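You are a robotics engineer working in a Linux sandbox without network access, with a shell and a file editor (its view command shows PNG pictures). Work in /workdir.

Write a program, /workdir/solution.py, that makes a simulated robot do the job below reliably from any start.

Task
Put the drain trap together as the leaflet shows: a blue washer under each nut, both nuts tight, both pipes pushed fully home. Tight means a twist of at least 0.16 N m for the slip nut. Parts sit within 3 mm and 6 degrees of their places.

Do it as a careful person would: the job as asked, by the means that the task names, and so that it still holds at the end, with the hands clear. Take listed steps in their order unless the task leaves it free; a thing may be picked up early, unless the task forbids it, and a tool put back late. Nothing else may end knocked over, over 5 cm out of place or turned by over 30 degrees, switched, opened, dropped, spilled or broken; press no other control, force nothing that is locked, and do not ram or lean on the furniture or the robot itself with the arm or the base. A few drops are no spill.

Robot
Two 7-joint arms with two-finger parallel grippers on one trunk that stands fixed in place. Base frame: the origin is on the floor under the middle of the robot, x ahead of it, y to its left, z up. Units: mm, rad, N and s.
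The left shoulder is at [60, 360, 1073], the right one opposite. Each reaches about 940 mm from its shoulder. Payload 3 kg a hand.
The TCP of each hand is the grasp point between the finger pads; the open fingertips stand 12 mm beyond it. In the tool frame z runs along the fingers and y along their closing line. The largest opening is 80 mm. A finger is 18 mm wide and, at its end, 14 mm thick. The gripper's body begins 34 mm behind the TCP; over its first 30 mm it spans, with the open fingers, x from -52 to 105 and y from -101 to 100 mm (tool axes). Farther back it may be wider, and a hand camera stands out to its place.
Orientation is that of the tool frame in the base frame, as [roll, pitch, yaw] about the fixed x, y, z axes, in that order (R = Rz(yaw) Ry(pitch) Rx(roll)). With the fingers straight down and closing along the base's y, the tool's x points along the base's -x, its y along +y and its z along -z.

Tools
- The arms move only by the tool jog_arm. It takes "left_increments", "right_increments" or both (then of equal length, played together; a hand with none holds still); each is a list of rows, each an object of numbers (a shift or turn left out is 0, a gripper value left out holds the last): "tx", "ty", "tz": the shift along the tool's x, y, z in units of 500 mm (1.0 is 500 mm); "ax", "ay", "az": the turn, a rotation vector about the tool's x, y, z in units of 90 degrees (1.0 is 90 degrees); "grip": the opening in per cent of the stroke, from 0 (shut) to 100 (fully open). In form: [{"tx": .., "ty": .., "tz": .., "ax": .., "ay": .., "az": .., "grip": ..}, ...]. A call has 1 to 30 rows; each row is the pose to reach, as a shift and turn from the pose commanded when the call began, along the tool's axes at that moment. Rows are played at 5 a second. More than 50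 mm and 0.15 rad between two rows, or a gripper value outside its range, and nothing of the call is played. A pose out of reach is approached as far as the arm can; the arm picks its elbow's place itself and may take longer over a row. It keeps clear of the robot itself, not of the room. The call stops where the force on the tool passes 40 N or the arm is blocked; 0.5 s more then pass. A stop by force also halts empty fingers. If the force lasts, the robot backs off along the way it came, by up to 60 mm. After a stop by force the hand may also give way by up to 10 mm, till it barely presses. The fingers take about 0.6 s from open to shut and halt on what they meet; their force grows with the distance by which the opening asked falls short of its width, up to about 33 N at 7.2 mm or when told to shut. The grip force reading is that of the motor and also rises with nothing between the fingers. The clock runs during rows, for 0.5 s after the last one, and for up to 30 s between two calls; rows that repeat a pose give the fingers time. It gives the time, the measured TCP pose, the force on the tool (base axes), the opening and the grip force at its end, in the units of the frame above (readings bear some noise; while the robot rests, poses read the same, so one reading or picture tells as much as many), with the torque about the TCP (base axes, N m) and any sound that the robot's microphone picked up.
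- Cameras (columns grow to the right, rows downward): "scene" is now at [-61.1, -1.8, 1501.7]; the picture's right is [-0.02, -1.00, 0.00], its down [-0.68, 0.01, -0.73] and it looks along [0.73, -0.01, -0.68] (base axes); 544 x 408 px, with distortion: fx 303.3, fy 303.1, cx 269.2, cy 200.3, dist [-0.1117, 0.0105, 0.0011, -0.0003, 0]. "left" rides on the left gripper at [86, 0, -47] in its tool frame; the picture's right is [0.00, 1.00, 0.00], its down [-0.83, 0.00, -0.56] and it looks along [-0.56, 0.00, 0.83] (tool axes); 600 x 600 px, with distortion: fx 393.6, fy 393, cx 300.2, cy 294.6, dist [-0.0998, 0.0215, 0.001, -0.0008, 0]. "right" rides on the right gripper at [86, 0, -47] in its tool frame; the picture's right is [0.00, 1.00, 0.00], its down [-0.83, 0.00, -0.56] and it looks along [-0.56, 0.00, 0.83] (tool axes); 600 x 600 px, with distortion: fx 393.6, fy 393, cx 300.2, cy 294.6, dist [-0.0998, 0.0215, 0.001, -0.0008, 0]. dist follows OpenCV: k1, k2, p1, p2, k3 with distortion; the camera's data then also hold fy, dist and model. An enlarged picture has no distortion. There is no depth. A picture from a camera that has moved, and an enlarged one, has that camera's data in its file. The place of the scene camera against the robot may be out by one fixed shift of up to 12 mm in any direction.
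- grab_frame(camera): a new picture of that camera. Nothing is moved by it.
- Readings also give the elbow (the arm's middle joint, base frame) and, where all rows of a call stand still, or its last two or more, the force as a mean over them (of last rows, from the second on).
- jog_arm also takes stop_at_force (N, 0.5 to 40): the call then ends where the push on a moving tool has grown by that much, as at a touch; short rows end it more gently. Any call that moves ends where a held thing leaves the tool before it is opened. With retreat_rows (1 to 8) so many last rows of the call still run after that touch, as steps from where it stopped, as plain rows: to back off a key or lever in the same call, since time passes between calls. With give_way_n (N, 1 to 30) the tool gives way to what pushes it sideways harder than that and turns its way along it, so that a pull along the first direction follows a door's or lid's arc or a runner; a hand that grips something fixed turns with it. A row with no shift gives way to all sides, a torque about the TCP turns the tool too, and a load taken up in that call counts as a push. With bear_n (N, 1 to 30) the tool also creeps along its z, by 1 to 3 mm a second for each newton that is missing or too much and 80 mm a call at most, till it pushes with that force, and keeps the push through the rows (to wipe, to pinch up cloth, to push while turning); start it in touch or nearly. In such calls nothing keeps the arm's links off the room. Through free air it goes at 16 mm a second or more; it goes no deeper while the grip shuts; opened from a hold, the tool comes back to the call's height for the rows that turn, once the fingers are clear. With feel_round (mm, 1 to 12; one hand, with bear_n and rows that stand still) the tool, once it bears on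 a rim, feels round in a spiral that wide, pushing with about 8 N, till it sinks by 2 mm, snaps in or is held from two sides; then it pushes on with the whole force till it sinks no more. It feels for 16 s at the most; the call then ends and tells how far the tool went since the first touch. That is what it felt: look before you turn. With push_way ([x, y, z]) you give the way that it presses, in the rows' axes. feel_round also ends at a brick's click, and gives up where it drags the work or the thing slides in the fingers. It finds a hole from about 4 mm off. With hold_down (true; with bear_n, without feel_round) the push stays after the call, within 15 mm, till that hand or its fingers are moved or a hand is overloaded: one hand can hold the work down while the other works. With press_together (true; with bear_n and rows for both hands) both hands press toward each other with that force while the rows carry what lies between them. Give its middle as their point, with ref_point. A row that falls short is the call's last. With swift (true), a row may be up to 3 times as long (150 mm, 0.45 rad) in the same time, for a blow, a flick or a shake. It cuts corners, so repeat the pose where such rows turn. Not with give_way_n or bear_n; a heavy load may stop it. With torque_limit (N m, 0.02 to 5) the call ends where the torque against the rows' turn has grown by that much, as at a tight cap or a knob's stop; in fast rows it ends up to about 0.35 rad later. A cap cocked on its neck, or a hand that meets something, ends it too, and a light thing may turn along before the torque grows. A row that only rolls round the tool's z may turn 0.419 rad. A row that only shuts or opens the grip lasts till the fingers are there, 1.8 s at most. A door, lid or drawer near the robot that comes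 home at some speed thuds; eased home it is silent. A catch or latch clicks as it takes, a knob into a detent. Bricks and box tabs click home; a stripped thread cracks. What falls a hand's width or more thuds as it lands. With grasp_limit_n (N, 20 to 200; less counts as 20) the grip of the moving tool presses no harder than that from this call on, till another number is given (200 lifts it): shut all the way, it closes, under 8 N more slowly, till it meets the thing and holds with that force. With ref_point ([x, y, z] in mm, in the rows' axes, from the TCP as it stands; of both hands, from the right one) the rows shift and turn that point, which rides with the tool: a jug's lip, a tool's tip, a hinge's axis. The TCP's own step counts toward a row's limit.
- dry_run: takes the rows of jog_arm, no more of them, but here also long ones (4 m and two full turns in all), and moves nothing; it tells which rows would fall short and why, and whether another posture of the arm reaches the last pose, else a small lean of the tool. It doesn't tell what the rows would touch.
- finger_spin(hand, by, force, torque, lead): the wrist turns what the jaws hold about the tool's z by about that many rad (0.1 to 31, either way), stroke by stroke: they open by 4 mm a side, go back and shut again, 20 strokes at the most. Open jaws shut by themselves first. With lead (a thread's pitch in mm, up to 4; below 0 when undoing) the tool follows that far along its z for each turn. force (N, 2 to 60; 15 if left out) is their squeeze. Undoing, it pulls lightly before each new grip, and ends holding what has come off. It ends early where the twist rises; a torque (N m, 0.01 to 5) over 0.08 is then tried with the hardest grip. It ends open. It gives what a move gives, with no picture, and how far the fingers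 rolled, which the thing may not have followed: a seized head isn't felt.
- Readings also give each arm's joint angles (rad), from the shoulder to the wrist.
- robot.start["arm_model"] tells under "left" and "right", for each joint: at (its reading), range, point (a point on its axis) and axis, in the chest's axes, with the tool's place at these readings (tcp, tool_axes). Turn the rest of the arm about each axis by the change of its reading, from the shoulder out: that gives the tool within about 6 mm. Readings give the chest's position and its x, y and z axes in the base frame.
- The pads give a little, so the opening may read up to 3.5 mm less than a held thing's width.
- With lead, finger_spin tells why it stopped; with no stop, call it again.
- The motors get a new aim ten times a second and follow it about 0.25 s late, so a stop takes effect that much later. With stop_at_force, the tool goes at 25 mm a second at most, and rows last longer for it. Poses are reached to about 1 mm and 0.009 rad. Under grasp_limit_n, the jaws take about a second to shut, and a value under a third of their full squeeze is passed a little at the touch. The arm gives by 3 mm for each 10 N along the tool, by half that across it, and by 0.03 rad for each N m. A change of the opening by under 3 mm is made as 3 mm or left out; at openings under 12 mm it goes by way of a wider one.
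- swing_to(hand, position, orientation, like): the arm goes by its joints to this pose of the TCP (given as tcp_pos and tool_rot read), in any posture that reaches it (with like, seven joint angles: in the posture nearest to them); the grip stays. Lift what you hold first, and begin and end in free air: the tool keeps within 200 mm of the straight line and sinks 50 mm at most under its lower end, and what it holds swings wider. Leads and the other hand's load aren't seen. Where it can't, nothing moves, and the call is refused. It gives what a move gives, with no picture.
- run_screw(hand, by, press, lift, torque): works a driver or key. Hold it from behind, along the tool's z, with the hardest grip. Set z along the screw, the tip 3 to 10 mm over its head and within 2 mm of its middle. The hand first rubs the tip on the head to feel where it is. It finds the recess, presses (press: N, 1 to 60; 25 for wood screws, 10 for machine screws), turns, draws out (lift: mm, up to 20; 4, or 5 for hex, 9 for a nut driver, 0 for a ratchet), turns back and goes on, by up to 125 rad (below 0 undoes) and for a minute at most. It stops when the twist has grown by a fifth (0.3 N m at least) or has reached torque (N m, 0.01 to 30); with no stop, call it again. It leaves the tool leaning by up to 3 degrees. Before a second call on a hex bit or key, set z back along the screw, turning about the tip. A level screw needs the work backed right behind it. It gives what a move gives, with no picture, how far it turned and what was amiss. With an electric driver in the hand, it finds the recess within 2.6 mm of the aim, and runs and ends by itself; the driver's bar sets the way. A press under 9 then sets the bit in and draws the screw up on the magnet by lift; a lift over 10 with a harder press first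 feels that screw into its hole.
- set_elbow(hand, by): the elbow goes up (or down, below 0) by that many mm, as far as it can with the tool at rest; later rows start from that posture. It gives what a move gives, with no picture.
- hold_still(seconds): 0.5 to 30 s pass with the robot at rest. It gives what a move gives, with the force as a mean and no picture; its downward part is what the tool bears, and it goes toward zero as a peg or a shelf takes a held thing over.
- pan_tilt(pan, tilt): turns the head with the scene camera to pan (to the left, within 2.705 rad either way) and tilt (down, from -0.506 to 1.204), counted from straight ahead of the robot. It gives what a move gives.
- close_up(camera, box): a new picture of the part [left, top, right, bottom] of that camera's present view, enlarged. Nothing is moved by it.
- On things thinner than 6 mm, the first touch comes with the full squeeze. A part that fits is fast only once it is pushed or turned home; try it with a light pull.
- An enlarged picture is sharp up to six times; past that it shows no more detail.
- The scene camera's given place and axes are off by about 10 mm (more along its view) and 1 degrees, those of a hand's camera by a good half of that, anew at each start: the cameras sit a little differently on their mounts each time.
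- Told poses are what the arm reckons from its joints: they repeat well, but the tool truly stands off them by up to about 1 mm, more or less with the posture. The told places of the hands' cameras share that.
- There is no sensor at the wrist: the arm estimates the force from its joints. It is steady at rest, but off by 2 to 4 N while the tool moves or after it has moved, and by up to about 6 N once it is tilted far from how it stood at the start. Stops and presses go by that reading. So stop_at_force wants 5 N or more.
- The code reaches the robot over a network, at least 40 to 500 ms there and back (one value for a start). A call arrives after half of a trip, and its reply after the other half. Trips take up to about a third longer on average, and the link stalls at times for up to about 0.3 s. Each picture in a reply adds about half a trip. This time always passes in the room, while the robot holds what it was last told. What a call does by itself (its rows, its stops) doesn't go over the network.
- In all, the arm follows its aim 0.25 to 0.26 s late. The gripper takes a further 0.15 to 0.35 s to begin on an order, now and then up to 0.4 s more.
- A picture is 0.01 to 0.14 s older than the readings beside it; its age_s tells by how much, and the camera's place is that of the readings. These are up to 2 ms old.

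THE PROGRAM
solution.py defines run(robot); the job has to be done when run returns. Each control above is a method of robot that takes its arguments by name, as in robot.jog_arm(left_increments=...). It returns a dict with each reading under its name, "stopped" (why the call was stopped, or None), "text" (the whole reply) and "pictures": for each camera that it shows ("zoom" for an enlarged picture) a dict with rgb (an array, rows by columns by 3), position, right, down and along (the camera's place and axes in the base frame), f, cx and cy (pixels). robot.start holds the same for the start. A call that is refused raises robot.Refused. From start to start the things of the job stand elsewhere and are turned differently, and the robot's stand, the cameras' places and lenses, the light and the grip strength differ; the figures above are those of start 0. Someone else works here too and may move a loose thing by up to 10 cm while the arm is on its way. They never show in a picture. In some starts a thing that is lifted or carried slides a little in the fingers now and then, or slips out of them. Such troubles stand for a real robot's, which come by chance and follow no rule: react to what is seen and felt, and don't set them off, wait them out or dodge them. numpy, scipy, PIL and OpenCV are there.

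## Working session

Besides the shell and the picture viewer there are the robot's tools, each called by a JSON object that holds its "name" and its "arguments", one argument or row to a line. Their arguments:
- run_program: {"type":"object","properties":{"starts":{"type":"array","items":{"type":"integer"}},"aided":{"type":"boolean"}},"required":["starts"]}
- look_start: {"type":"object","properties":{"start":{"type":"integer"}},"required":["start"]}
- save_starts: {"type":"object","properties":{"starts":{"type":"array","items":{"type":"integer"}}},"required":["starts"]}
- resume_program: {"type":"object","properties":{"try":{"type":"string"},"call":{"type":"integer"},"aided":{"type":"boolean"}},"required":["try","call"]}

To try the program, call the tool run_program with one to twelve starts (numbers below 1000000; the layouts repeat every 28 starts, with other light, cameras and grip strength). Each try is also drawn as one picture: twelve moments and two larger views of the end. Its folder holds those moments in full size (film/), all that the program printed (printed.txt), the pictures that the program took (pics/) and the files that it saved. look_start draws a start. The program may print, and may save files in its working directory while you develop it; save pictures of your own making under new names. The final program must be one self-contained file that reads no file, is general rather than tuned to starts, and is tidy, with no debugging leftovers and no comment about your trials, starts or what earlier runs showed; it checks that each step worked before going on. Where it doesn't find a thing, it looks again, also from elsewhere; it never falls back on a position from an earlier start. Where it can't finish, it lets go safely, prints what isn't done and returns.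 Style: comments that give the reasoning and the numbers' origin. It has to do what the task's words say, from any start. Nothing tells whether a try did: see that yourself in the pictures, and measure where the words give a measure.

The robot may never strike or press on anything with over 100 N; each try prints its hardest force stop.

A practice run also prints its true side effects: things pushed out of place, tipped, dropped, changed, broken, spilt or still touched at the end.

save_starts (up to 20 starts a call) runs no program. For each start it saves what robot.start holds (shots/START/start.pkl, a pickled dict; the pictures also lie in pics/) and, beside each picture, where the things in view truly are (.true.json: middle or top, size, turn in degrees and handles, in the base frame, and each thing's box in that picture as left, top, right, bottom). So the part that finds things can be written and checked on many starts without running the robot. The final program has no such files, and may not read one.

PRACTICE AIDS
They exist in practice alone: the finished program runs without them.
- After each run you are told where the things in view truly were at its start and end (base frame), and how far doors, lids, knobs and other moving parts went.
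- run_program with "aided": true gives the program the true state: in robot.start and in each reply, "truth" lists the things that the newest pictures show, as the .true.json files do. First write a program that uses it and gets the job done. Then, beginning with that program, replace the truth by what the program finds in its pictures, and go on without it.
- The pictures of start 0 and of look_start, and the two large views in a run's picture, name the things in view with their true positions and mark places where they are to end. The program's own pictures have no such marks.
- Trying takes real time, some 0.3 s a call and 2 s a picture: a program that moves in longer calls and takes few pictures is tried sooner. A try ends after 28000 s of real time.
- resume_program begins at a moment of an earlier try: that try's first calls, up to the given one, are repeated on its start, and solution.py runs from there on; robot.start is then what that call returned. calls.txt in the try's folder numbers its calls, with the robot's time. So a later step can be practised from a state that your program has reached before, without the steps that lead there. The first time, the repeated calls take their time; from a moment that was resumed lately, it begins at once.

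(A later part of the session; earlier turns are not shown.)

```bash
cd /workdir/dev && wc -l p*.py dbg.py && cat mk.sh && cat p1_core.py p2_parts.py
```

```text
  296 p1_core.py
  157 p2_parts.py
  194 p3_find.py
  173 p4_arms.py
  281 p5_plan.py
  438 p6_job.py
   89 dbg.py
 1628 total
#!/bin/sh
cd /workdir/dev; cat p1_core.py p2_parts.py p3_find.py p4_arms.py p5_plan.py p6_job.py "$@" > ../solution.py; python3 -m py_compile ../solution.py; wc -l ../solution.py
import copy

import cv2
import numpy as np
from scipy.spatial.transform import Rotation

# ---------------------------------------------------------------------------
# Poses: 4 x 4 matrices, in mm
# ---------------------------------------------------------------------------

X, Y, Z = np.eye(3)
HANDS = ("left", "right")


def unit(v):
    return v / np.maximum(np.linalg.norm(v, axis=-1, keepdims=True), 1e-9)


def rotation(vector):
    return cv2.Rodrigues(np.array(vector, float))[0]


def about(axis, degrees):
    return rotation(np.asarray(axis) * np.radians(degrees))


def rotation_vector(matrix):
    return Rotation.from_matrix(matrix[:3, :3]).as_rotvec()


def angle(a, b):
    """Degrees between two unit vectors."""
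    return np.degrees(np.arccos(np.clip(a @ b, -1, 1)))


def bringing(a, b):
    """The smallest rotation that takes the unit vector a to b."""
    axis = np.cross(a, b)
    if np.linalg.norm(axis) < 1e-9:
        axis = np.cross(a, [0.6, 0.8, 0])
    return about(unit(axis), angle(a, b))


def pose(position=(0, 0, 0), axes=np.eye(3)):
    matrix = np.eye(4)
    matrix[:3, :3], matrix[:3, 3] = axes, position
    return matrix


def inverse(frame):
    return pose(-frame[:3, 3] @ frame[:3, :3], frame[:3, :3].T)


def carry(frame, points):
    """Points given in a frame, expressed in that frame's parent."""
    return np.asarray(points, float) @ frame[:3, :3].T + frame[:3, 3]


def shifted(frame, shift):
    return pose(frame[:3, 3] + shift, frame[:3, :3])


def turned(frame, turn, pivot):
    return pose(pivot + turn @ (frame[:3, 3] - pivot), turn @ frame[:3, :3])


def between(a, b, share):
    turn = rotation(share * rotation_vector(inverse(a) @ b))
    return pose(a[:3, 3] + share * (b[:3, 3] - a[:3, 3]), a[:3, :3] @ turn)


def gap(a, b):
    """How far two poses are apart: mm and degrees."""
    return (np.linalg.norm(a[:3, 3] - b[:3, 3]),
            np.degrees(np.linalg.norm(rotation_vector(inverse(a) @ b))))


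def spokes(count):
    t = (np.arange(count) + 0.5) * 2 * np.pi / count
    return np.c_[np.cos(t), np.sin(t), 0 * t]


def grid(*ranges):
    return np.stack(np.meshgrid(*ranges, indexing="ij"), -1).reshape(-1, len(ranges)).astype(float)


def span(half, step):
    return np.arange(-round(half / step), round(half / step) + 1) * float(step)


# ---------------------------------------------------------------------------
# Pictures, and fitting edge models to them
# ---------------------------------------------------------------------------

# Colour mixes in which an edge is looked for. Wood is poor in blue, so white
# plastic stands out best in the blue channel alone.
LIGHT, WHITE, BLUE, RED = [0.33, 0.34, 0.33], [0, 0, 1], [-0.7, 0, 0.7], [0.7, -1, 0]
ANY = [0, 0, 0]  # any change of colour, where the background is unknown


class View:
    """One picture with its camera's pose and lens."""

    def __init__(self, picture, frame):
        self.rgb = cv2.GaussianBlur(picture["rgb"].astype(np.float32), (0, 0), 0.7)
        self.frame = frame
        self.focal = np.array([picture["f"], picture.get("fy", picture["f"])])
        self.centre = np.array([picture["cx"], picture["cy"]])
        self.dist = np.array(picture.get("dist", np.zeros(5)), float)
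        self.hidden = np.zeros(self.rgb.shape[:2], np.uint8)

    @property
    def eye(self):
        return self.frame[:3, 3]

    def project(self, points):
        q = (points - self.eye) @ self.frame[:3, :3]
        depth = np.maximum(q[..., 2], 1.0)
        x, y = np.clip(q[..., 0] / depth, -3, 3), np.clip(q[..., 1] / depth, -3, 3)
        k1, k2, p1, p2, k3 = self.dist
        r = x * x + y * y
        return np.stack([x * k + 2 * p1 * x * y + p2 * (r + 2 * x * x),
                         y * k + 2 * p2 * x * y + p1 * (r + 2 * y * y)], -1) * self.focal + self.centre

    def rays(self, pixels):
        flat = (np.asarray(pixels, float).reshape(-1, 1, 2) - self.centre) / self.focal
        flat = cv2.undistortPoints(flat, np.eye(3), self.dist)[:, 0]
        return unit(np.c_[flat, np.ones(len(flat))]) @ self.frame[:3, :3].T

    def sample(self, pixels, image=None):
        pixels = pixels.astype(np.float32)
        return cv2.remap(self.rgb if image is None else image, pixels[..., 0], pixels[..., 1],
                         cv2.INTER_LINEAR, borderMode=cv2.BORDER_REPLICATE)

    def shows(self, pixels):
        size = np.array(self.hidden.shape[::-1])
        at = np.clip(np.round(pixels), 0, size - 1).astype(int)
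        inside = ((pixels > 3) & (pixels < size - 4)).all(-1)
        return inside & (self.hidden[at[..., 1], at[..., 0]] == 0)

    def hide(self, corners):
        """Leave what lies behind a convex body out of later fits."""
        hull = cv2.convexHull(np.round(self.project(corners)).astype(np.int32))
        cv2.fillConvexPoly(self.hidden, hull, 1)
        cv2.polylines(self.hidden, [hull], True, 1, 5)


def edge(points, tangents, rising, mix):
    """Edge samples as rows of: point, tangent, the way in which the mix rises, the mix."""
    return np.stack(np.broadcast_arrays(points, tangents, rising, np.array(mix, float)), 1)


def drawn(view, frame, edges):
    """Where edge samples fall in a picture, and their normals there."""
    at, along, up = (view.project(carry(frame, edges[:, 0] + 0.1 * d))
                     for d in (0, edges[:, 1], edges[:, 2]))
    normal = unit((along - at)[:, ::-1] * [1, -1])
    return at, normal * np.where(((up - at) * normal).sum(1) < 0, -1, 1)[:, None]


def steepness(change, mix):
    """How well a change of colour suits an edge. In shade or before the leaflet, white may be the darker side."""
    mixed, plain = (change * mix).sum(-1), np.linalg.norm(change, axis=-1) / 1.73
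    return np.where((mix == WHITE).all(-1), np.maximum(mixed, plain / 2), np.where(mix.any(-1), mixed, plain))


def snap(view, at, normal, mix, reach):
    """The offset (px) of the best edge along each normal, and whether there is one."""
    t = np.arange(-reach - 1, reach + 1.1, 0.5)
    profile = view.sample(at[:, None] + t[:, None] * normal[:, None])
    slope, t = steepness(profile[:, 2:] - profile[:, :-2], mix[:, None]), t[2:-2]
    before, peak, after = slope[:, :-2], slope[:, 1:-1], slope[:, 2:]
    merit = np.sqrt(np.maximum(peak, 0)) * (peak >= before) * (peak >= after)
    best = np.arange(len(at)), np.argmax(merit * np.exp(-0.5 * (t / reach) ** 2), 1)
    a, b, c = before[best], peak[best], after[best]
    offset = t[best[1]] + np.clip(0.25 * (a - c) / np.minimum(a - 2 * b + c, -1e-6), -0.5, 0.5)
    return offset, merit[best] ** 2 > 2.5  # grey levels a pixel: above the smoothed grain


def fit(views, model, frame, loose, reaches=(6, 4, 2.5, 1.5), pivot=(0, 0, 0)):
    """Refine a pose so that the model's edges lie on those of the pictures.

    model(eye) gives the edges seen from a point of its own frame. loose is how
    far the first pose may be out: mm along and degrees about its three axes.
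    Returns the pose and the share of the visible samples that lie on an edge.
    """
    scale = np.r_[loose[:3], np.radians(loose[3:])]

    def moved(x):
        x = x * scale
        return frame @ shifted(turned(np.eye(4), rotation(x[3:]), np.array(pivot)), x[:3])

    def misses(x):
        there = moved(x)
        return np.concatenate([((view.project(carry(there, points)) - found) * normal).sum(1)
                               for view, points, found, normal in matches])

    x = np.zeros(6)
    for reach in reaches:
        now, matches, visible = moved(x), [], 0
        for view in views:
            edges = model(carry(inverse(now), view.eye))
            at, normal = drawn(view, now, edges)
            seen = view.shows(at)
            if seen.sum() < max(10, 0.3 * len(at)):
                continue
            offset, good = snap(view, at, normal, edges[:, 3], reach)
            good &= seen
            visible += seen.sum()
            matches.append((view, edges[good, 0], (at + offset[:, None] * normal)[good], normal[good]))
        if sum(len(match[1]) for match in matches) < 10:
            return frame, 0.0
        for _ in range(3):
            miss = misses(x)
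            slopes = np.stack([(misses(x + 1e-3 * e) - miss) / 1e-3 for e in np.eye(6)], 1)
            # Cauchy weights drop wrong matches; a match counts as good to a pixel.
            weighted = slopes / (1 + (3 * miss / reach) ** 2)[:, None]
            x = x - np.linalg.solve(weighted.T @ slopes + np.eye(6), weighted.T @ miss + x)
    # From near by, the models' own doubt of half a millimetre is more than the pictures'.
    nearest = min(np.linalg.norm(view.eye - carry(frame, pivot)) / view.focal[0] for view in views)
    return moved(x), (abs(misses(x)) < max(0.8, 0.5 / nearest)).sum() / visible


def search(view, model, frames, shifts, width=2.0):
    """Coarse match: the best of some poses, each tried with every shift (base axes)."""
    smooth = cv2.GaussianBlur(view.rgb, (0, 0), width / 2)
    best, most = frames[0], -np.inf
    for frame in frames:
        edges = model(carry(inverse(frame), view.eye))[::2]
        step = width * drawn(view, frame, edges)[1]
        at = view.project(carry(frame, edges[:, 0]) + shifts[:, None])
        change = view.sample(at + step, smooth) - view.sample(at - step, smooth)
        # The cap keeps a few harsh edges from outvoting many fair ones.
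        scores = (np.tanh(steepness(change, edges[:, 3]) / 20) * view.shows(at)).mean(1)
        if scores.max() > most:
            best, most = shifted(frame, shifts[scores.argmax()]), scores.max()
    return best


# ---------------------------------------------------------------------------
# The hand as its own camera sees it
# ---------------------------------------------------------------------------

# Straight edges of a finger, measured from hand pictures: from, to (tool x,
# distance out from the pad's face, tool z), samples, and for the borders of the
# black pad the way in which the picture gets lighter.
FINGER_EDGES = [
    ((8.89, 9.31, -4.07), (8.64, 9.38, 9.43), 14, (0, 1, 0)),
    ((7.46, 7.94, -5.43), (-8.58, 8.10, -5.27), 12, (0, 1, 0)),
    ((-9.09, 7.47, -4.91), (-8.90, 0.54, -4.81), 7, (-1, 0, 0)),
    ((6.89, 8.33, 11.71), (6.44, 0.49, 11.87), 8, (0, 0, 1)),
    ((-9.17, 8.61, -6.48), (-10.63, 17.69, -21.98), 20, None),
    ((8.77, 14.30, -4.18), (8.60, 14.25, 9.35), 10, None),
    ((8.66, 7.76, -4.88), (8.68, 0.52, -4.86), 5, None),
]


def finger_edges(opening):
    rows = []
    for mirror in ([1, 1, 1], [1, -1, 1]):
        for a, b, count, lighter in FINGER_EDGES:
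            a, b = (np.array([a, b]) + Y * opening / 2) * mirror
            points = a + (b - a) * ((np.arange(count) + 0.5) / count)[:, None]
            rows.append(edge(points, unit(b - a), np.multiply(lighter or Y, mirror),
                             LIGHT if lighter else ANY))
    return np.concatenate(rows)


def told_frame(picture):
    axes = np.c_[picture["right"], picture["down"], picture["along"]]
    return pose(picture["position"], Rotation.from_matrix(axes).as_matrix())


def find_mount(pictures, told, opening):
    """The camera's true pose in the tool frame, from where it sees the fingers."""
    views = [View(picture, told) for picture in pictures]
    edges = finger_edges(opening)
    # In the mean of the pictures the fingers stay sharp while the background fades.
    mean = View(dict(pictures[0], rgb=np.mean([p["rgb"] for p in pictures], 0)), told)
    # The mount is out by some 4 mm across the view and 7 mm along it; cover over three times that.
    shifts = grid(span(13, 1), span(13, 1), span(26, 2)) @ told[:3, :3].T
    first = search(mean, lambda eye: edges, [pose()], shifts, 3.0)
    seen, share = fit(views, lambda eye: edges, first, [5, 5, 5, 0.8, 0.8, 0.8])
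    return inverse(seen) @ told, share


def hide_fingers(view, tool, opening):
    pad = grid([-9, 9], [0, 14.5], [-5.5, 12])
    shank = np.r_[grid([-9, 9], [8, 16], [-5]), grid([-11, 11], [17, 27], [-22, -34])]
    for mirror in ([1, 1, 1], [1, -1, 1]):
        for piece in (pad, shank):
            view.hide(carry(tool, (piece + Y * opening / 2) * mirror))
    view.hide(carry(tool, grid([-20, 20], span(100, 20), [-34, -50])))


# ---------------------------------------------------------------------------
# The parts. All sizes were measured in enlarged hand pictures. A part's frame
# lies in the middle of the face that is lowest in the finished trap, z up.
# ---------------------------------------------------------------------------


def beyond(*excesses):
    """The distance to a body, from how far points lie beyond its faces; below 0 inside."""
    return np.sqrt(sum(np.maximum(e, 0) ** 2 for e in excesses)) + np.minimum(np.maximum.reduce(excesses), 0)


def cylinder_distance(points, radius, low, high):
    x, y, z = np.moveaxis(points, -1, 0)
    return beyond(np.sqrt(x * x + y * y) - radius, np.maximum(low - z, z - high))


def box_distance(points, low, high):
    return beyond(*(np.maximum(a - p, p - b) for p, a, b in zip(np.moveaxis(points, -1, 0), low, high)))


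def flanks(eye, middles, ways, radius, mix):
    """The two lines along which the sight grazes a tube."""
    toward = eye - middles
    toward = toward - (toward * ways).sum(-1, keepdims=True) * ways
    near = np.minimum(radius / np.maximum(np.linalg.norm(toward, axis=1, keepdims=True), 1e-6), 1)
    toward = unit(toward)
    outs = [near * toward + side * np.sqrt(1 - near ** 2) * np.cross(ways, toward) for side in (1, -1)]
    return np.concatenate([edge(middles + radius * out, ways, -out, mix)[near[:, 0] < 1] for out in outs])


def unhidden(edges, eye, solid):
    """The edge samples that the part itself doesn't cover."""
    steps = np.arange(1.0, 130, 1.5)[:, None]
    return edges[~solid(edges[:, :1] + steps * unit(eye - edges[:, :1])).any(1)]


class Round:
    """A part turned about z. Its walls are lists of (radius, height), bottom to top.

    creases are the heights of inner ridges that show against the part itself,
    unseen those of ridges that never show.
    """

    symmetric = True

    def __init__(self, name, mix, outer, inner, creases=(), unseen=(), width=None):
        self.name, self.mix, self.creases, self.unseen = name, mix, creases, unseen
        self.outer, self.inner = np.array(outer, float), np.array(inner, float)
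        self.radius, self.height = self.outer[:, 0].max(), self.outer[-1, 1]
        self.width = width or 2 * self.radius  # where the pads take it
        self.bore = self.inner[-1, 0]
        self.middle = Z * (self.outer[0, 1] + self.height) / 2
        self.skin = np.concatenate([self.radius * spokes(12) + Z * z
                                    for z in np.linspace(0, self.height, 2 + int(self.height / 25))])

    def solid(self, points):
        r, z = np.hypot(points[..., 0], points[..., 1]), points[..., 2]
        return ((r < np.interp(z, self.outer[:, 1], self.outer[:, 0], left=0, right=0) - 0.1)
                & (r > np.interp(z, self.inner[:, 1], self.inner[:, 0]) + 0.1))

    def distance(self, points):
        return cylinder_distance(points, max(self.radius, self.width / 2), self.outer[0, 1], self.height)

    def edges(self, eye):
        section = np.r_[self.outer, self.inner[::-1]]
        sides = np.roll(section, -1, 0) - section
        normals = unit(sides[:, ::-1] * [1, -1])
        out, rows = spokes(72), []
        around = np.cross(Z, out)
        for i, (r, z) in enumerate(section):
            a, b = normals[i - 1], normals[i]
            if a[0] * b[1] - a[1] * b[0] > 0 and z not in self.unseen:  # only a ridge can be part of the outline
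                points = r * out + z * Z
                a, b = a[0] * out + a[1] * Z, b[0] * out + b[1] * Z
                faces_a, faces_b = (((eye - points) * n).sum(1) > 0 for n in (a, b))
                rows.append(edge(points, around, -a - b, self.mix)[faces_a != faces_b])
                if i >= len(self.outer) and z in self.creases:  # a bore is darker than its rim
                    rows.append(edge(points, around, out, LIGHT)[faces_a & faces_b])
            if sides[i, 0] == 0 and sides[i, 1] > 8:
                heights = np.arange(z + 2, z + sides[i, 1] - 1, 3)
                rows.append(flanks(eye, heights[:, None] * Z, Z, r, self.mix))
        return unhidden(np.concatenate(rows), eye, self.solid)


class Elbow:
    """The outlet elbow: up along z, round a quarter circle, then out along x."""

    name, mix, symmetric = "outlet elbow", WHITE, False
    radius, width, bore = 19.0, 38.0, 17.0
    rise, sweep, length = 62.0, 35.0, 95.0  # straight leg, radius of the curve, reach of the outlet
    level = rise + sweep
    height = level + radius
    middle, outlet = np.array([30.0, 0, 70]), np.array([length, 0, level])

    def __init__(self):
        t = np.linspace(0, np.pi / 2, 15)[:, None]
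        leg, outlet = np.arange(5, self.rise, 3), np.arange(self.sweep + 3, self.length - 1, 3)
        self.line = np.r_[leg[:, None] * Z,
                          self.sweep * ((1 - np.cos(t)) * X + np.sin(t) * Z) + self.rise * Z,
                          outlet[:, None] * X + self.level * Z]
        self.ways = np.r_[[Z] * len(leg), np.sin(t) * X + np.cos(t) * Z, [X] * len(outlet)]
        self.skin = np.concatenate([carry(pose(self.line[i] - 5 * Z * (i == 0), bringing(Z, self.ways[i])),
                                          self.radius * spokes(8))
                                    for i in np.linspace(0, len(self.line) - 1, 8).astype(int)])

    def distance(self, points):
        x, y, z = points[..., 0], points[..., 1], points[..., 2]
        curve = np.hypot(np.hypot(x - self.sweep, z - self.rise) - self.sweep, y) - self.radius
        outlet = np.stack([z - self.level, y, x], -1)
        return np.minimum.reduce([cylinder_distance(points, self.radius, 0, self.rise + 1),
                                  np.where((x < self.sweep) & (z > self.rise), curve, np.inf),
                                  cylinder_distance(outlet, self.radius, self.sweep - 1, self.length)])

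    def solid(self, points):
        return self.distance(points) < -0.1

    def edges(self, eye):
        rows = [flanks(eye, self.line, self.ways, self.radius, WHITE)]
        # The lower end is chamfered, so its outline lies a little above its face.
        for end, chamfer in ((pose(2.5 * Z, about(X, 180)), 2.5), (pose(self.outlet, about(Y, 90)), 0)):
            out, face = spokes(48) @ end[:3, :3].T, end[:3, 2]
            points, around = end[:3, 3] + self.radius * out, np.cross(face, out)
            open_to_eye = (eye - end[:3, 3]) @ face > 0
            outline = (((eye - points) * out).sum(1) > 0) != open_to_eye
            rows.append(edge(points, around, -out - face, WHITE)[outline])
            if open_to_eye:
                rows.append(edge(points - (self.radius - self.bore) * out + chamfer * face, around, out, LIGHT))
        return unhidden(np.concatenate(rows), eye, self.solid)


BLUE_WASHER = Round("blue washer", BLUE, [(22, 0), (22.85, 2), (22.85, 6), (22, 8)], [(20, 0), (20, 8)], width=46)
RED_WASHER = Round("red washer", RED, [(14.8, 0), (16, 3), (16, 9), (22, 9), (22, 13)],
                   [(12.9, 0), (12.9, 13)], creases=(0, 13))
NUT = Round("slip nut", WHITE, [(28.6, 0), (28.6, 18), (27.3, 19.5)],
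            [(26, 0), (26, 16), (20, 16), (21, 19.5)], creases=(19.5,), width=60)  # over its ribs
TAILPIECE = Round("tailpiece", WHITE, [(17.6, 0), (18.9, 3), (18.9, 105), (22, 105), (22, 108)],
                  [(17, 0), (17.15, 108)], creases=(108,), width=38)
ELBOW = Elbow()
# A mouth of the bend, with its frame in the rim: the washer's recess, then the socket.
MOUTH = Round("mouth", WHITE, [(21, -75), (21, -32), (24, -32), (24, -16), (25.3, -16), (25.3, -1.5), (25, 0)],
              [(17, -75), (17, -30), (19.5, -30), (19.5, -3), (23.45, -3), (23.45, 0)],
              creases=(-30, -3, 0), unseen=(-75, -32, -16))

RECESS, SOCKET = 3.0, 30.4    # under the rim: the washer's seat and the pipe's stop
SPIGOT = 9.0                  # the red washer's length under its flange
MOUTH_SPACING = 90.0
MOUTH_HEIGHTS = {"low": 118.0, "high": 148.0}  # over the board
BOARD_THICKNESS = 18.0
RAIL_HEIGHT = 8.0             # the blue washers are laid out on rails
NUT_RESTS, NUT_SEATS = 4.0, 11.0  # its foot under the rim: set on the thread, and screwed home
NUT_TURNS = 3                 # from the one to the other
PIPE_END = 17.6               # the radius of the pipes' chamfered ends
# How far over its seat a part's lower face is level with the top of what it goes onto.
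ENTRY = {BLUE_WASHER: RECESS, NUT: NUT_SEATS - RECESS + BLUE_WASHER.height, RED_WASHER: SPIGOT,
         TAILPIECE: SOCKET - NUT_SEATS + NUT.height, ELBOW: SOCKET - NUT_SEATS + NUT.height}
```

```bash
cd /workdir/dev && cat p3_find.py p4_arms.py
```

```text
# ---------------------------------------------------------------------------
# Finding things. Cheap cues give guesses; the edge models then have to confirm
# a guess from two places, which also rules out the drawings on the leaflet.
# ---------------------------------------------------------------------------

CONFIRMED = 0.5  # share of a model's samples on an edge; chance gives about 0.25


def colour_mask(view, mix):
    """Colour ratios, so that brightness doesn't matter. Wood has green/red 0.65, blue/red 0.4."""
    r, g, b = np.moveaxis(view.rgb + 4, 2, 0)
    if mix == BLUE:
        mask = (b > 1.2 * r) & (b > 1.08 * g) & (b - r > 10)
    elif mix == RED:
        mask = (g < 0.48 * r) & (b > 0.68 * g) & (r > 50)
    else:
        mask = (b > 0.62 * r) & (b < 1.25 * r) & (g < 1.08 * r) & (b > 1.25 * np.median(b))
    return (mask & (view.hidden == 0)).astype(np.uint8)


def circle_from(view, outline):
    """The direction, angular radius and two possible axes of a circle with this outline, or None."""
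    rays = view.rays(outline)
    axes = bringing(Z, unit(rays.mean(0)))
    flat = rays @ axes
    flat = 1000 * flat[:, :2] / flat[:, 2:]
    middle, sizes, degrees = cv2.fitEllipse(flat.astype(np.float32))
    if not min(sizes) > 0.25 * max(sizes):
        return None
    ways = about(Z, degrees)
    if abs(np.linalg.norm((flat - middle) @ ways[:2, :2] / sizes * 2, axis=1) - 1).mean() > 0.05:
        return None
    ray = axes @ unit(np.r_[middle, 1000])
    aslant, short = min(sizes) / max(sizes), axes @ ways[:, np.argmin(sizes)]
    return ray, max(sizes) / 2000, [s * np.sqrt(1 - aslant ** 2) * short - aslant * ray for s in (1, -1)]


def holes(view):
    """Round holes in white things. Light and shade vary, so many thresholds are tried."""
    found = []
    for level in range(240, 40, -12):
        outlines, family = cv2.findContours((view.rgb[..., 2] > level).astype(np.uint8),
                                            cv2.RETR_CCOMP, cv2.CHAIN_APPROX_NONE)
        for i, outline in enumerate(outlines):
            circle = family[0, i, 3] >= 0 and len(outline) > 45 and circle_from(view, outline)
            if circle and not any(np.linalg.norm(circle[0] - ray) + abs(circle[1] - size) < 0.2 * size
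                                  for ray, size, _ in found):
                found.append(circle)
    return found


def discs(view, mix):
    """Round patches of a colour."""
    mask = cv2.morphologyEx(colour_mask(view, mix), cv2.MORPH_CLOSE, np.ones((5, 5), np.uint8))
    hulls = [cv2.convexHull(outline) for outline in
             cv2.findContours(mask, cv2.RETR_EXTERNAL, cv2.CHAIN_APPROX_NONE)[0] if len(outline) > 45]
    return list(filter(None, (circle_from(view, hull) for hull in hulls if len(hull) > 7)))


def confirm(views, model, frame, pivot):
    """How well the two best views bear a pose out, and the pose that they give together."""
    shares = [fit([view], model, frame, [2, 2, 2, 3, 3, 3], (5, 2.5, 1.5), pivot)[1] for view in views]
    order = np.argsort(shares)[::-1]
    good = [views[i] for i in order if shares[i] > CONFIRMED]
    if len(good) < 2:
        return 0.0, frame
    return shares[order[0]] + shares[order[1]], fit(good, model, frame, [4, 4, 4, 6, 6, 6], (5, 4), pivot)[0]


def mouth_frame(which):
    """A mouth in the bench frame: origin on the board under the bend, y toward the high mouth."""
    return pose([0, MOUTH_SPACING / 2 * (1 if which == "high" else -1), MOUTH_HEIGHTS[which]])


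def both_mouths(eye):
    rows = []
    for which in MOUTH_HEIGHTS:
        place = mouth_frame(which)[:3, 3]
        rows.append(MOUTH.edges(eye - place))
        rows[-1][:, 0] += place
    return np.concatenate(rows)


def find_bench(views):
    """The bench frame from a pair of mouths at the right spacing and heights, or None."""
    rims = []
    for view in views:
        for ray, size, axes in holes(view):
            if max(axis[2] for axis in axes) > 0.9:
                first = pose(view.eye + ray * MOUTH.inner[0, 0] / size + RECESS * Z)
                frame, share = fit([view], MOUTH.edges, first, [15, 15, 15, 0, 0, 0])
                if share > 0.8 * CONFIRMED:
                    rims.append((share, frame[:3, 3]))
    rims = [rim for _, rim in sorted(rims, key=lambda entry: -entry[0])]
    step, tried, best = MOUTH_HEIGHTS["high"] - MOUTH_HEIGHTS["low"], [], (0.0, None)
    for high in rims:
        for low in rims:
            dx, dy, dz = high - low
            origin = (high + low) / 2 - Z * np.mean(list(MOUTH_HEIGHTS.values()))
            if (abs(np.hypot(dx, dy) - MOUTH_SPACING) < 8 and abs(dz - step) < 10
                    and all(np.linalg.norm(origin - other) > 3 for other in tried)):
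                tried.append(origin)
                frame = pose(origin, rotation(Z * np.arctan2(-dx, dy)))
                frame = fit(views, both_mouths, frame, [4, 4, 4, 0, 0, 4], (6, 4, 3))[0]
                best = max(best, (confirm(views, both_mouths, frame, 133 * Z)[0], frame), key=lambda e: e[0])
    return best[1]


# Where loose parts are looked for, in the bench frame: the board and as far round it as the arms reach.
SEARCH_LOW, SEARCH_HIGH = np.array([-330, -560]), np.array([210, 560])


def rests(kind, frame, scene, doubt):
    """Whether a part so placed would lie on something, neither in the air nor sunk in."""
    skin = carry(frame, kind.skin)
    place, floor = carry(inverse(scene.bench), skin[0])[:2], scene.over_floor(skin).min()
    return (-doubt < floor and min(floor, scene.from_trap(skin).min()) < doubt
            and (place > SEARCH_LOW).all() and (place < SEARCH_HIGH).all())


def round_guesses(kind, view, circles):
    """Poses, either way up, for a part whose hole (white ones) or outline (washers) was seen."""
    radius, level = {NUT: (20.5, 18.5), TAILPIECE: (17.15, 108), RED_WASHER: (22, 11), BLUE_WASHER: (23, 4)}[kind]
    for ray, size, axes in circles:
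        seen = view.eye + ray * radius / size
        if kind is TAILPIECE:
            axes = [Z]
        else:
            axes = [Z] + [axis for axis in axes if 0.4 < axis[2] < 0.98] + [-Z] * (kind is not BLUE_WASHER)
        for axis in axes:
            yield pose(seen - level * axis, bringing(Z, axis))


def pipe_guesses(kind, views, bench):
    """Poses of a lying pipe, or the upright elbow: its core is white in all views, and its sides aren't."""
    cell, reach = 4, 30
    xs, ys = (np.arange(a, b, cell) for a, b in zip(SEARCH_LOW, SEARCH_HIGH))
    masks = [colour_mask(view, WHITE).astype(np.float32) for view in views]

    def whiteness(level):
        white = seen = 0
        for view, mask in zip(views, masks):
            at = view.project(carry(bench, grid(xs, ys, [level]))).reshape(len(xs), len(ys), 2)
            white, seen = white + view.sample(at, mask) * view.shows(at), seen + view.shows(at)
        return ((white / np.maximum(seen, 2)) ** 2).astype(np.float32)

    line = ELBOW.line if kind is ELBOW else np.arange(4, 105, 3)[:, None] * Z
    stances = [(pose(Z * level, about(X, roll)), line, level)
               for level in (19, 19 - BOARD_THICKNESS) for roll in ((90, -90) if kind is ELBOW else (90,))]
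    if kind is ELBOW:
        stances.append((pose(), line[line[:, 2] > ELBOW.level - 8], ELBOW.level))
    cells = grid(span(reach, 1), span(reach, 1)) * cell
    for stance, core, level in stances:
        core, white, peaks = carry(stance, core), whiteness(level), []
        middle = core.mean(0) * [1, 1, 0]
        for yaw in range(0, 360, 10):
            away = np.linalg.norm(cells[:, None] - ((core - middle) @ about(Z, yaw).T)[:, :2], axis=2)
            inside, beside = away[:, 3:-3].min(1) < 14, abs(away.min(1) - 30) < 6
            kernel = (inside / inside.sum() - beside / beside.sum()).reshape(2 * reach + 1, -1)
            match = cv2.filter2D(white, -1, kernel)
            i, j = np.unravel_index(match.argmax(), match.shape)
            peaks.append((match.max(), pose([xs[i], ys[j], 0], about(Z, yaw)) @ shifted(stance, -middle)))
        for i, (match, frame) in enumerate(peaks):
            if match > 0.4 and match >= max(peaks[i - 1][0], peaks[(i + 1) % len(peaks)][0]):
                yield bench @ frame


def find_parts(views, scene, wanted):
    """The loose parts as (kind, pose), at most as many of a kind as the list wanted names."""
    white_holes, found = [holes(view) for view in views], []
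    for kind in dict.fromkeys(wanted):
        guesses = []
        if kind is not ELBOW:
            for view, circles in zip(views, white_holes):
                circles = circles if kind.mix == WHITE else discs(view, kind.mix)
                guesses += [fit([view], kind.edges, frame, [15, 15, 15, 8, 8, 0], pivot=kind.middle)
                            for frame in round_guesses(kind, view, circles) if rests(kind, frame, scene, 60)]
            guesses = [guess for guess in guesses if guess[1] > CONFIRMED]
        if kind in (ELBOW, TAILPIECE):
            guesses += [fit(views, kind.edges, frame, [6, 6, 6, 8, 8, 8], (9, 7, 5, 4), kind.middle)
                        for frame in pipe_guesses(kind, views, scene.bench)]
        found += [(*confirm(views, kind.edges, frame, kind.middle), kind)
                  for frame, _ in guesses if rests(kind, frame, scene, 15)]
    parts = []
    for score, frame, kind in sorted(found, key=lambda entry: -entry[0]):
        middle = carry(frame, kind.middle)
        if (score and rests(kind, frame, scene, 7)
                and all(np.linalg.norm(other.middle - middle) > 6 for other in scene.fitted if other.kind is kind)
                and sum(other is kind for other, _ in parts) < wanted.count(kind)
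                and all(np.linalg.norm(carry(place, other.middle) - middle) > 25 for other, place in parts)):
            parts.append((kind, frame))
    return parts


# ---------------------------------------------------------------------------
# The arms
# ---------------------------------------------------------------------------

DOWN = np.diag([-1.0, 1, -1])  # fingers down, camera toward the robot
STROKE = 80.0
SIDE = {"left": 1, "right": -1}
ROW_KEYS = ("tx", "ty", "tz", "ax", "ay", "az")  # in units of 500 mm and of 90 degrees


class Trouble(Exception):
    """A step did not work out."""


class Askew(Trouble):
    """A part doesn't sit right, but all is still where it is believed to be."""


def attitude(yaw, lean=0.0):
    """The tool's axes: turned about the vertical, and leaning its camera side down."""
    return about(Z, yaw) @ about(Y, -lean) @ DOWN


class Arm:
    def __init__(self, robot, readings, hand):
        self.robot, self.readings, self.hand, self.side = robot, readings, hand, SIDE[hand]
        model = robot.start["arm_model"][hand]
        joints, way = np.array(model["point"]), np.array(model["tool_axes"])[2]
        self.shoulder = joints[0] + readings["chest position"]
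        self.length = np.linalg.norm(joints[3] - joints[0]) + np.linalg.norm(joints[4] - joints[3])
        to_tcp = np.array(model["tcp"]) - joints[4]
        self.wrist_back = to_tcp @ way
        self.wrist_aside = np.linalg.norm(np.cross(to_tcp, way))
        self.aim, self.doubt = self.tool, 0.3  # the commanded pose, from which rows count, and its variance (mm²)
        self.mount = self.told_mount = inverse(self.tool) @ told_frame(robot.start["pictures"][hand])

    # Readings

    @property
    def tool(self):
        axes = Rotation.from_euler("xyz", self.readings[self.hand + "_tool_rot"]).as_matrix()
        return pose(self.readings[self.hand + "_tcp_pos"], axes)

    @property
    def opening(self):
        return self.readings[self.hand + "_opening"]

    def call(self, control, **arguments):
        reply = getattr(self.robot, control)(**arguments)
        self.readings.update(reply)
        return reply

    def picture(self):
        return self.call("grab_frame", camera=self.hand)["pictures"][self.hand]

    def calibrate(self, pictures):
        mount, share = find_mount(pictures, self.told_mount, self.opening)
        if share > CONFIRMED:
            self.mount = mount

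    def view(self, picture, tool, opening):
        view = View(picture, tool @ self.mount)
        hide_fingers(view, tool, opening)
        return view

    def look(self):
        return self.view(self.picture(), self.tool, self.opening)

    # Reach

    def bearing(self, point):
        """The direction from the shoulder to a point, in degrees."""
        return np.degrees(np.arctan2(point[1] - self.shoulder[1], point[0] - self.shoulder[0]))

    def wrist(self, tool):
        """The wrist stands beside the tool's axis, on the shoulder's side when the arm is stretched."""
        way = tool[:3, 2]
        back = tool[:3, 3] - self.wrist_back * way
        home = self.shoulder - back
        return back + self.wrist_aside * unit(home - (home @ way) * way)

    def slack(self, tool):
        """How many mm the arm could still stretch."""
        return self.length - np.linalg.norm(self.wrist(tool) - self.shoulder)

    def yaw(self, tool):
        """The turn about the tool's axis, counted so that it never crosses the last joint's stop."""
        x = bringing(tool[:3, 2], -Z) @ tool[:3, 0]
        middle = self.bearing(tool[:3, 3]) - 45 * self.side  # the joint's range is lopsided by 45 degrees
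        return middle + (np.degrees(np.arctan2(-x[1], -x[0])) - middle + 180) % 360 - 180

    def roll(self, tool):
        """Roughly how far the last joint is from the middle of its range of +-164 degrees."""
        return self.yaw(tool) - self.bearing(tool[:3, 3]) + 45 * self.side

    def reaches(self, tool, slack=6):
        return self.slack(tool) > slack and abs(self.roll(tool)) < 150

    def drawn_in(self, tool):
        """The pose, brought as much nearer to the shoulder as the arm needs."""
        home = unit((self.shoulder - tool[:3, 3]) * [1, 1, 0])
        return shifted(tool, home * max(5 - self.slack(tool), 0))

    # Motion

    def line(self, start, end, step=40.0, turn=7.5):
        """Poses along a straight line; the default steps stay within a row's 50 mm and 0.15 rad."""
        yaws = self.yaw(start), self.yaw(end)
        tilts = [rotation_vector(bringing(-Z, tool[:3, 2])) for tool in (start, end)]
        degrees = abs(yaws[1] - yaws[0]) + np.degrees(np.linalg.norm(tilts[1] - tilts[0]))
        count = int(max(gap(start, end)[0] / step, degrees / turn)) + 1
        return [pose(start[:3, 3] + s * (end[:3, 3] - start[:3, 3]),
                     rotation(tilts[0] + s * (tilts[1] - tilts[0])) @ attitude(yaws[0] + s * (yaws[1] - yaws[0])))
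                for s in np.arange(1, count + 1) / count]

    def route(self, corners, start=None, **steps):
        corners = [self.aim if start is None else start] + list(corners)
        return [tool for a, b in zip(corners, corners[1:]) for tool in self.line(a, b, **steps)]

    def rows(self, tools, opening=None):
        back, rows = inverse(self.aim), []
        for tool in tools:
            step = back @ tool
            values = np.r_[step[:3, 3] / 500, rotation_vector(step) / (np.pi / 2)]
            rows.append(dict(zip(ROW_KEYS, values.tolist())))
            if opening is not None:
                rows[-1]["grip"] = float(np.clip(100 * opening / STROKE, 0, 100))
        return rows

    def play(self, rows, **options):
        """Returns why the call stopped early, or None."""
        stopped = self.call("jog_arm", **{self.hand + "_increments": rows}, **options)["stopped"]
        values = np.array([rows[-1][key] for key in ROW_KEYS])
        aim = self.aim @ pose(500 * values[:3], rotation(np.pi / 2 * values[3:]))
        if stopped or max(gap(aim, self.tool)) > 5:  # the robot goes on from where it is
            self.aim, self.doubt = self.tool, 0.3
        else:
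            # Each move misses its aim by a fresh 0.3 mm, and the record's axes may be out by 0.005 rad:
            # after a long move the measured place says more about the aim, after a short one the record.
            self.doubt += 0.01 + (0.005 * gap(aim, self.aim)[0]) ** 2
            trust = self.doubt / (self.doubt + 0.3 ** 2)
            self.aim, self.doubt = shifted(aim, trust * (self.tool - aim)[:3, 3]), self.doubt * (1 - trust)
        return stopped

    def move(self, *corners, opening=None, **steps):
        """Go through free air. The last pose is repeated so that the arm settles before it is read."""
        tools = self.route(corners, **steps)
        while tools:
            now, tools = tools[:29], tools[29:]
            stopped = self.play(self.rows(now + now[-1:], opening))
            if stopped:
                raise Trouble(f"the {self.hand} hand did not get through: {stopped}")
        if max(gap(self.tool, corners[-1])) > 6:
            raise Trouble(f"the {self.hand} hand fell short of its aim")

    def feel(self, tool, force, step=3.0):
        """Creep toward a pose; True if something was met on the way."""
        tools = self.route([tool], step=max(step, gap(self.aim, tool)[0] / 28))
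        return self.play(self.rows(tools + tools[-1:]), stop_at_force=force) is not None

    def grip(self, opening):
        self.play(self.rows([self.aim], opening))

    def can_follow(self, *corners):
        """Ask the robot itself, which also knows its other joints' stops and its own body."""
        tools = self.route(corners, step=150, turn=35)
        try:
            return "every row is in reach" in self.robot.dry_run(
                **{self.hand + "_increments": self.rows(tools[:30])})["text"]
        except self.robot.Refused:
            return False
```

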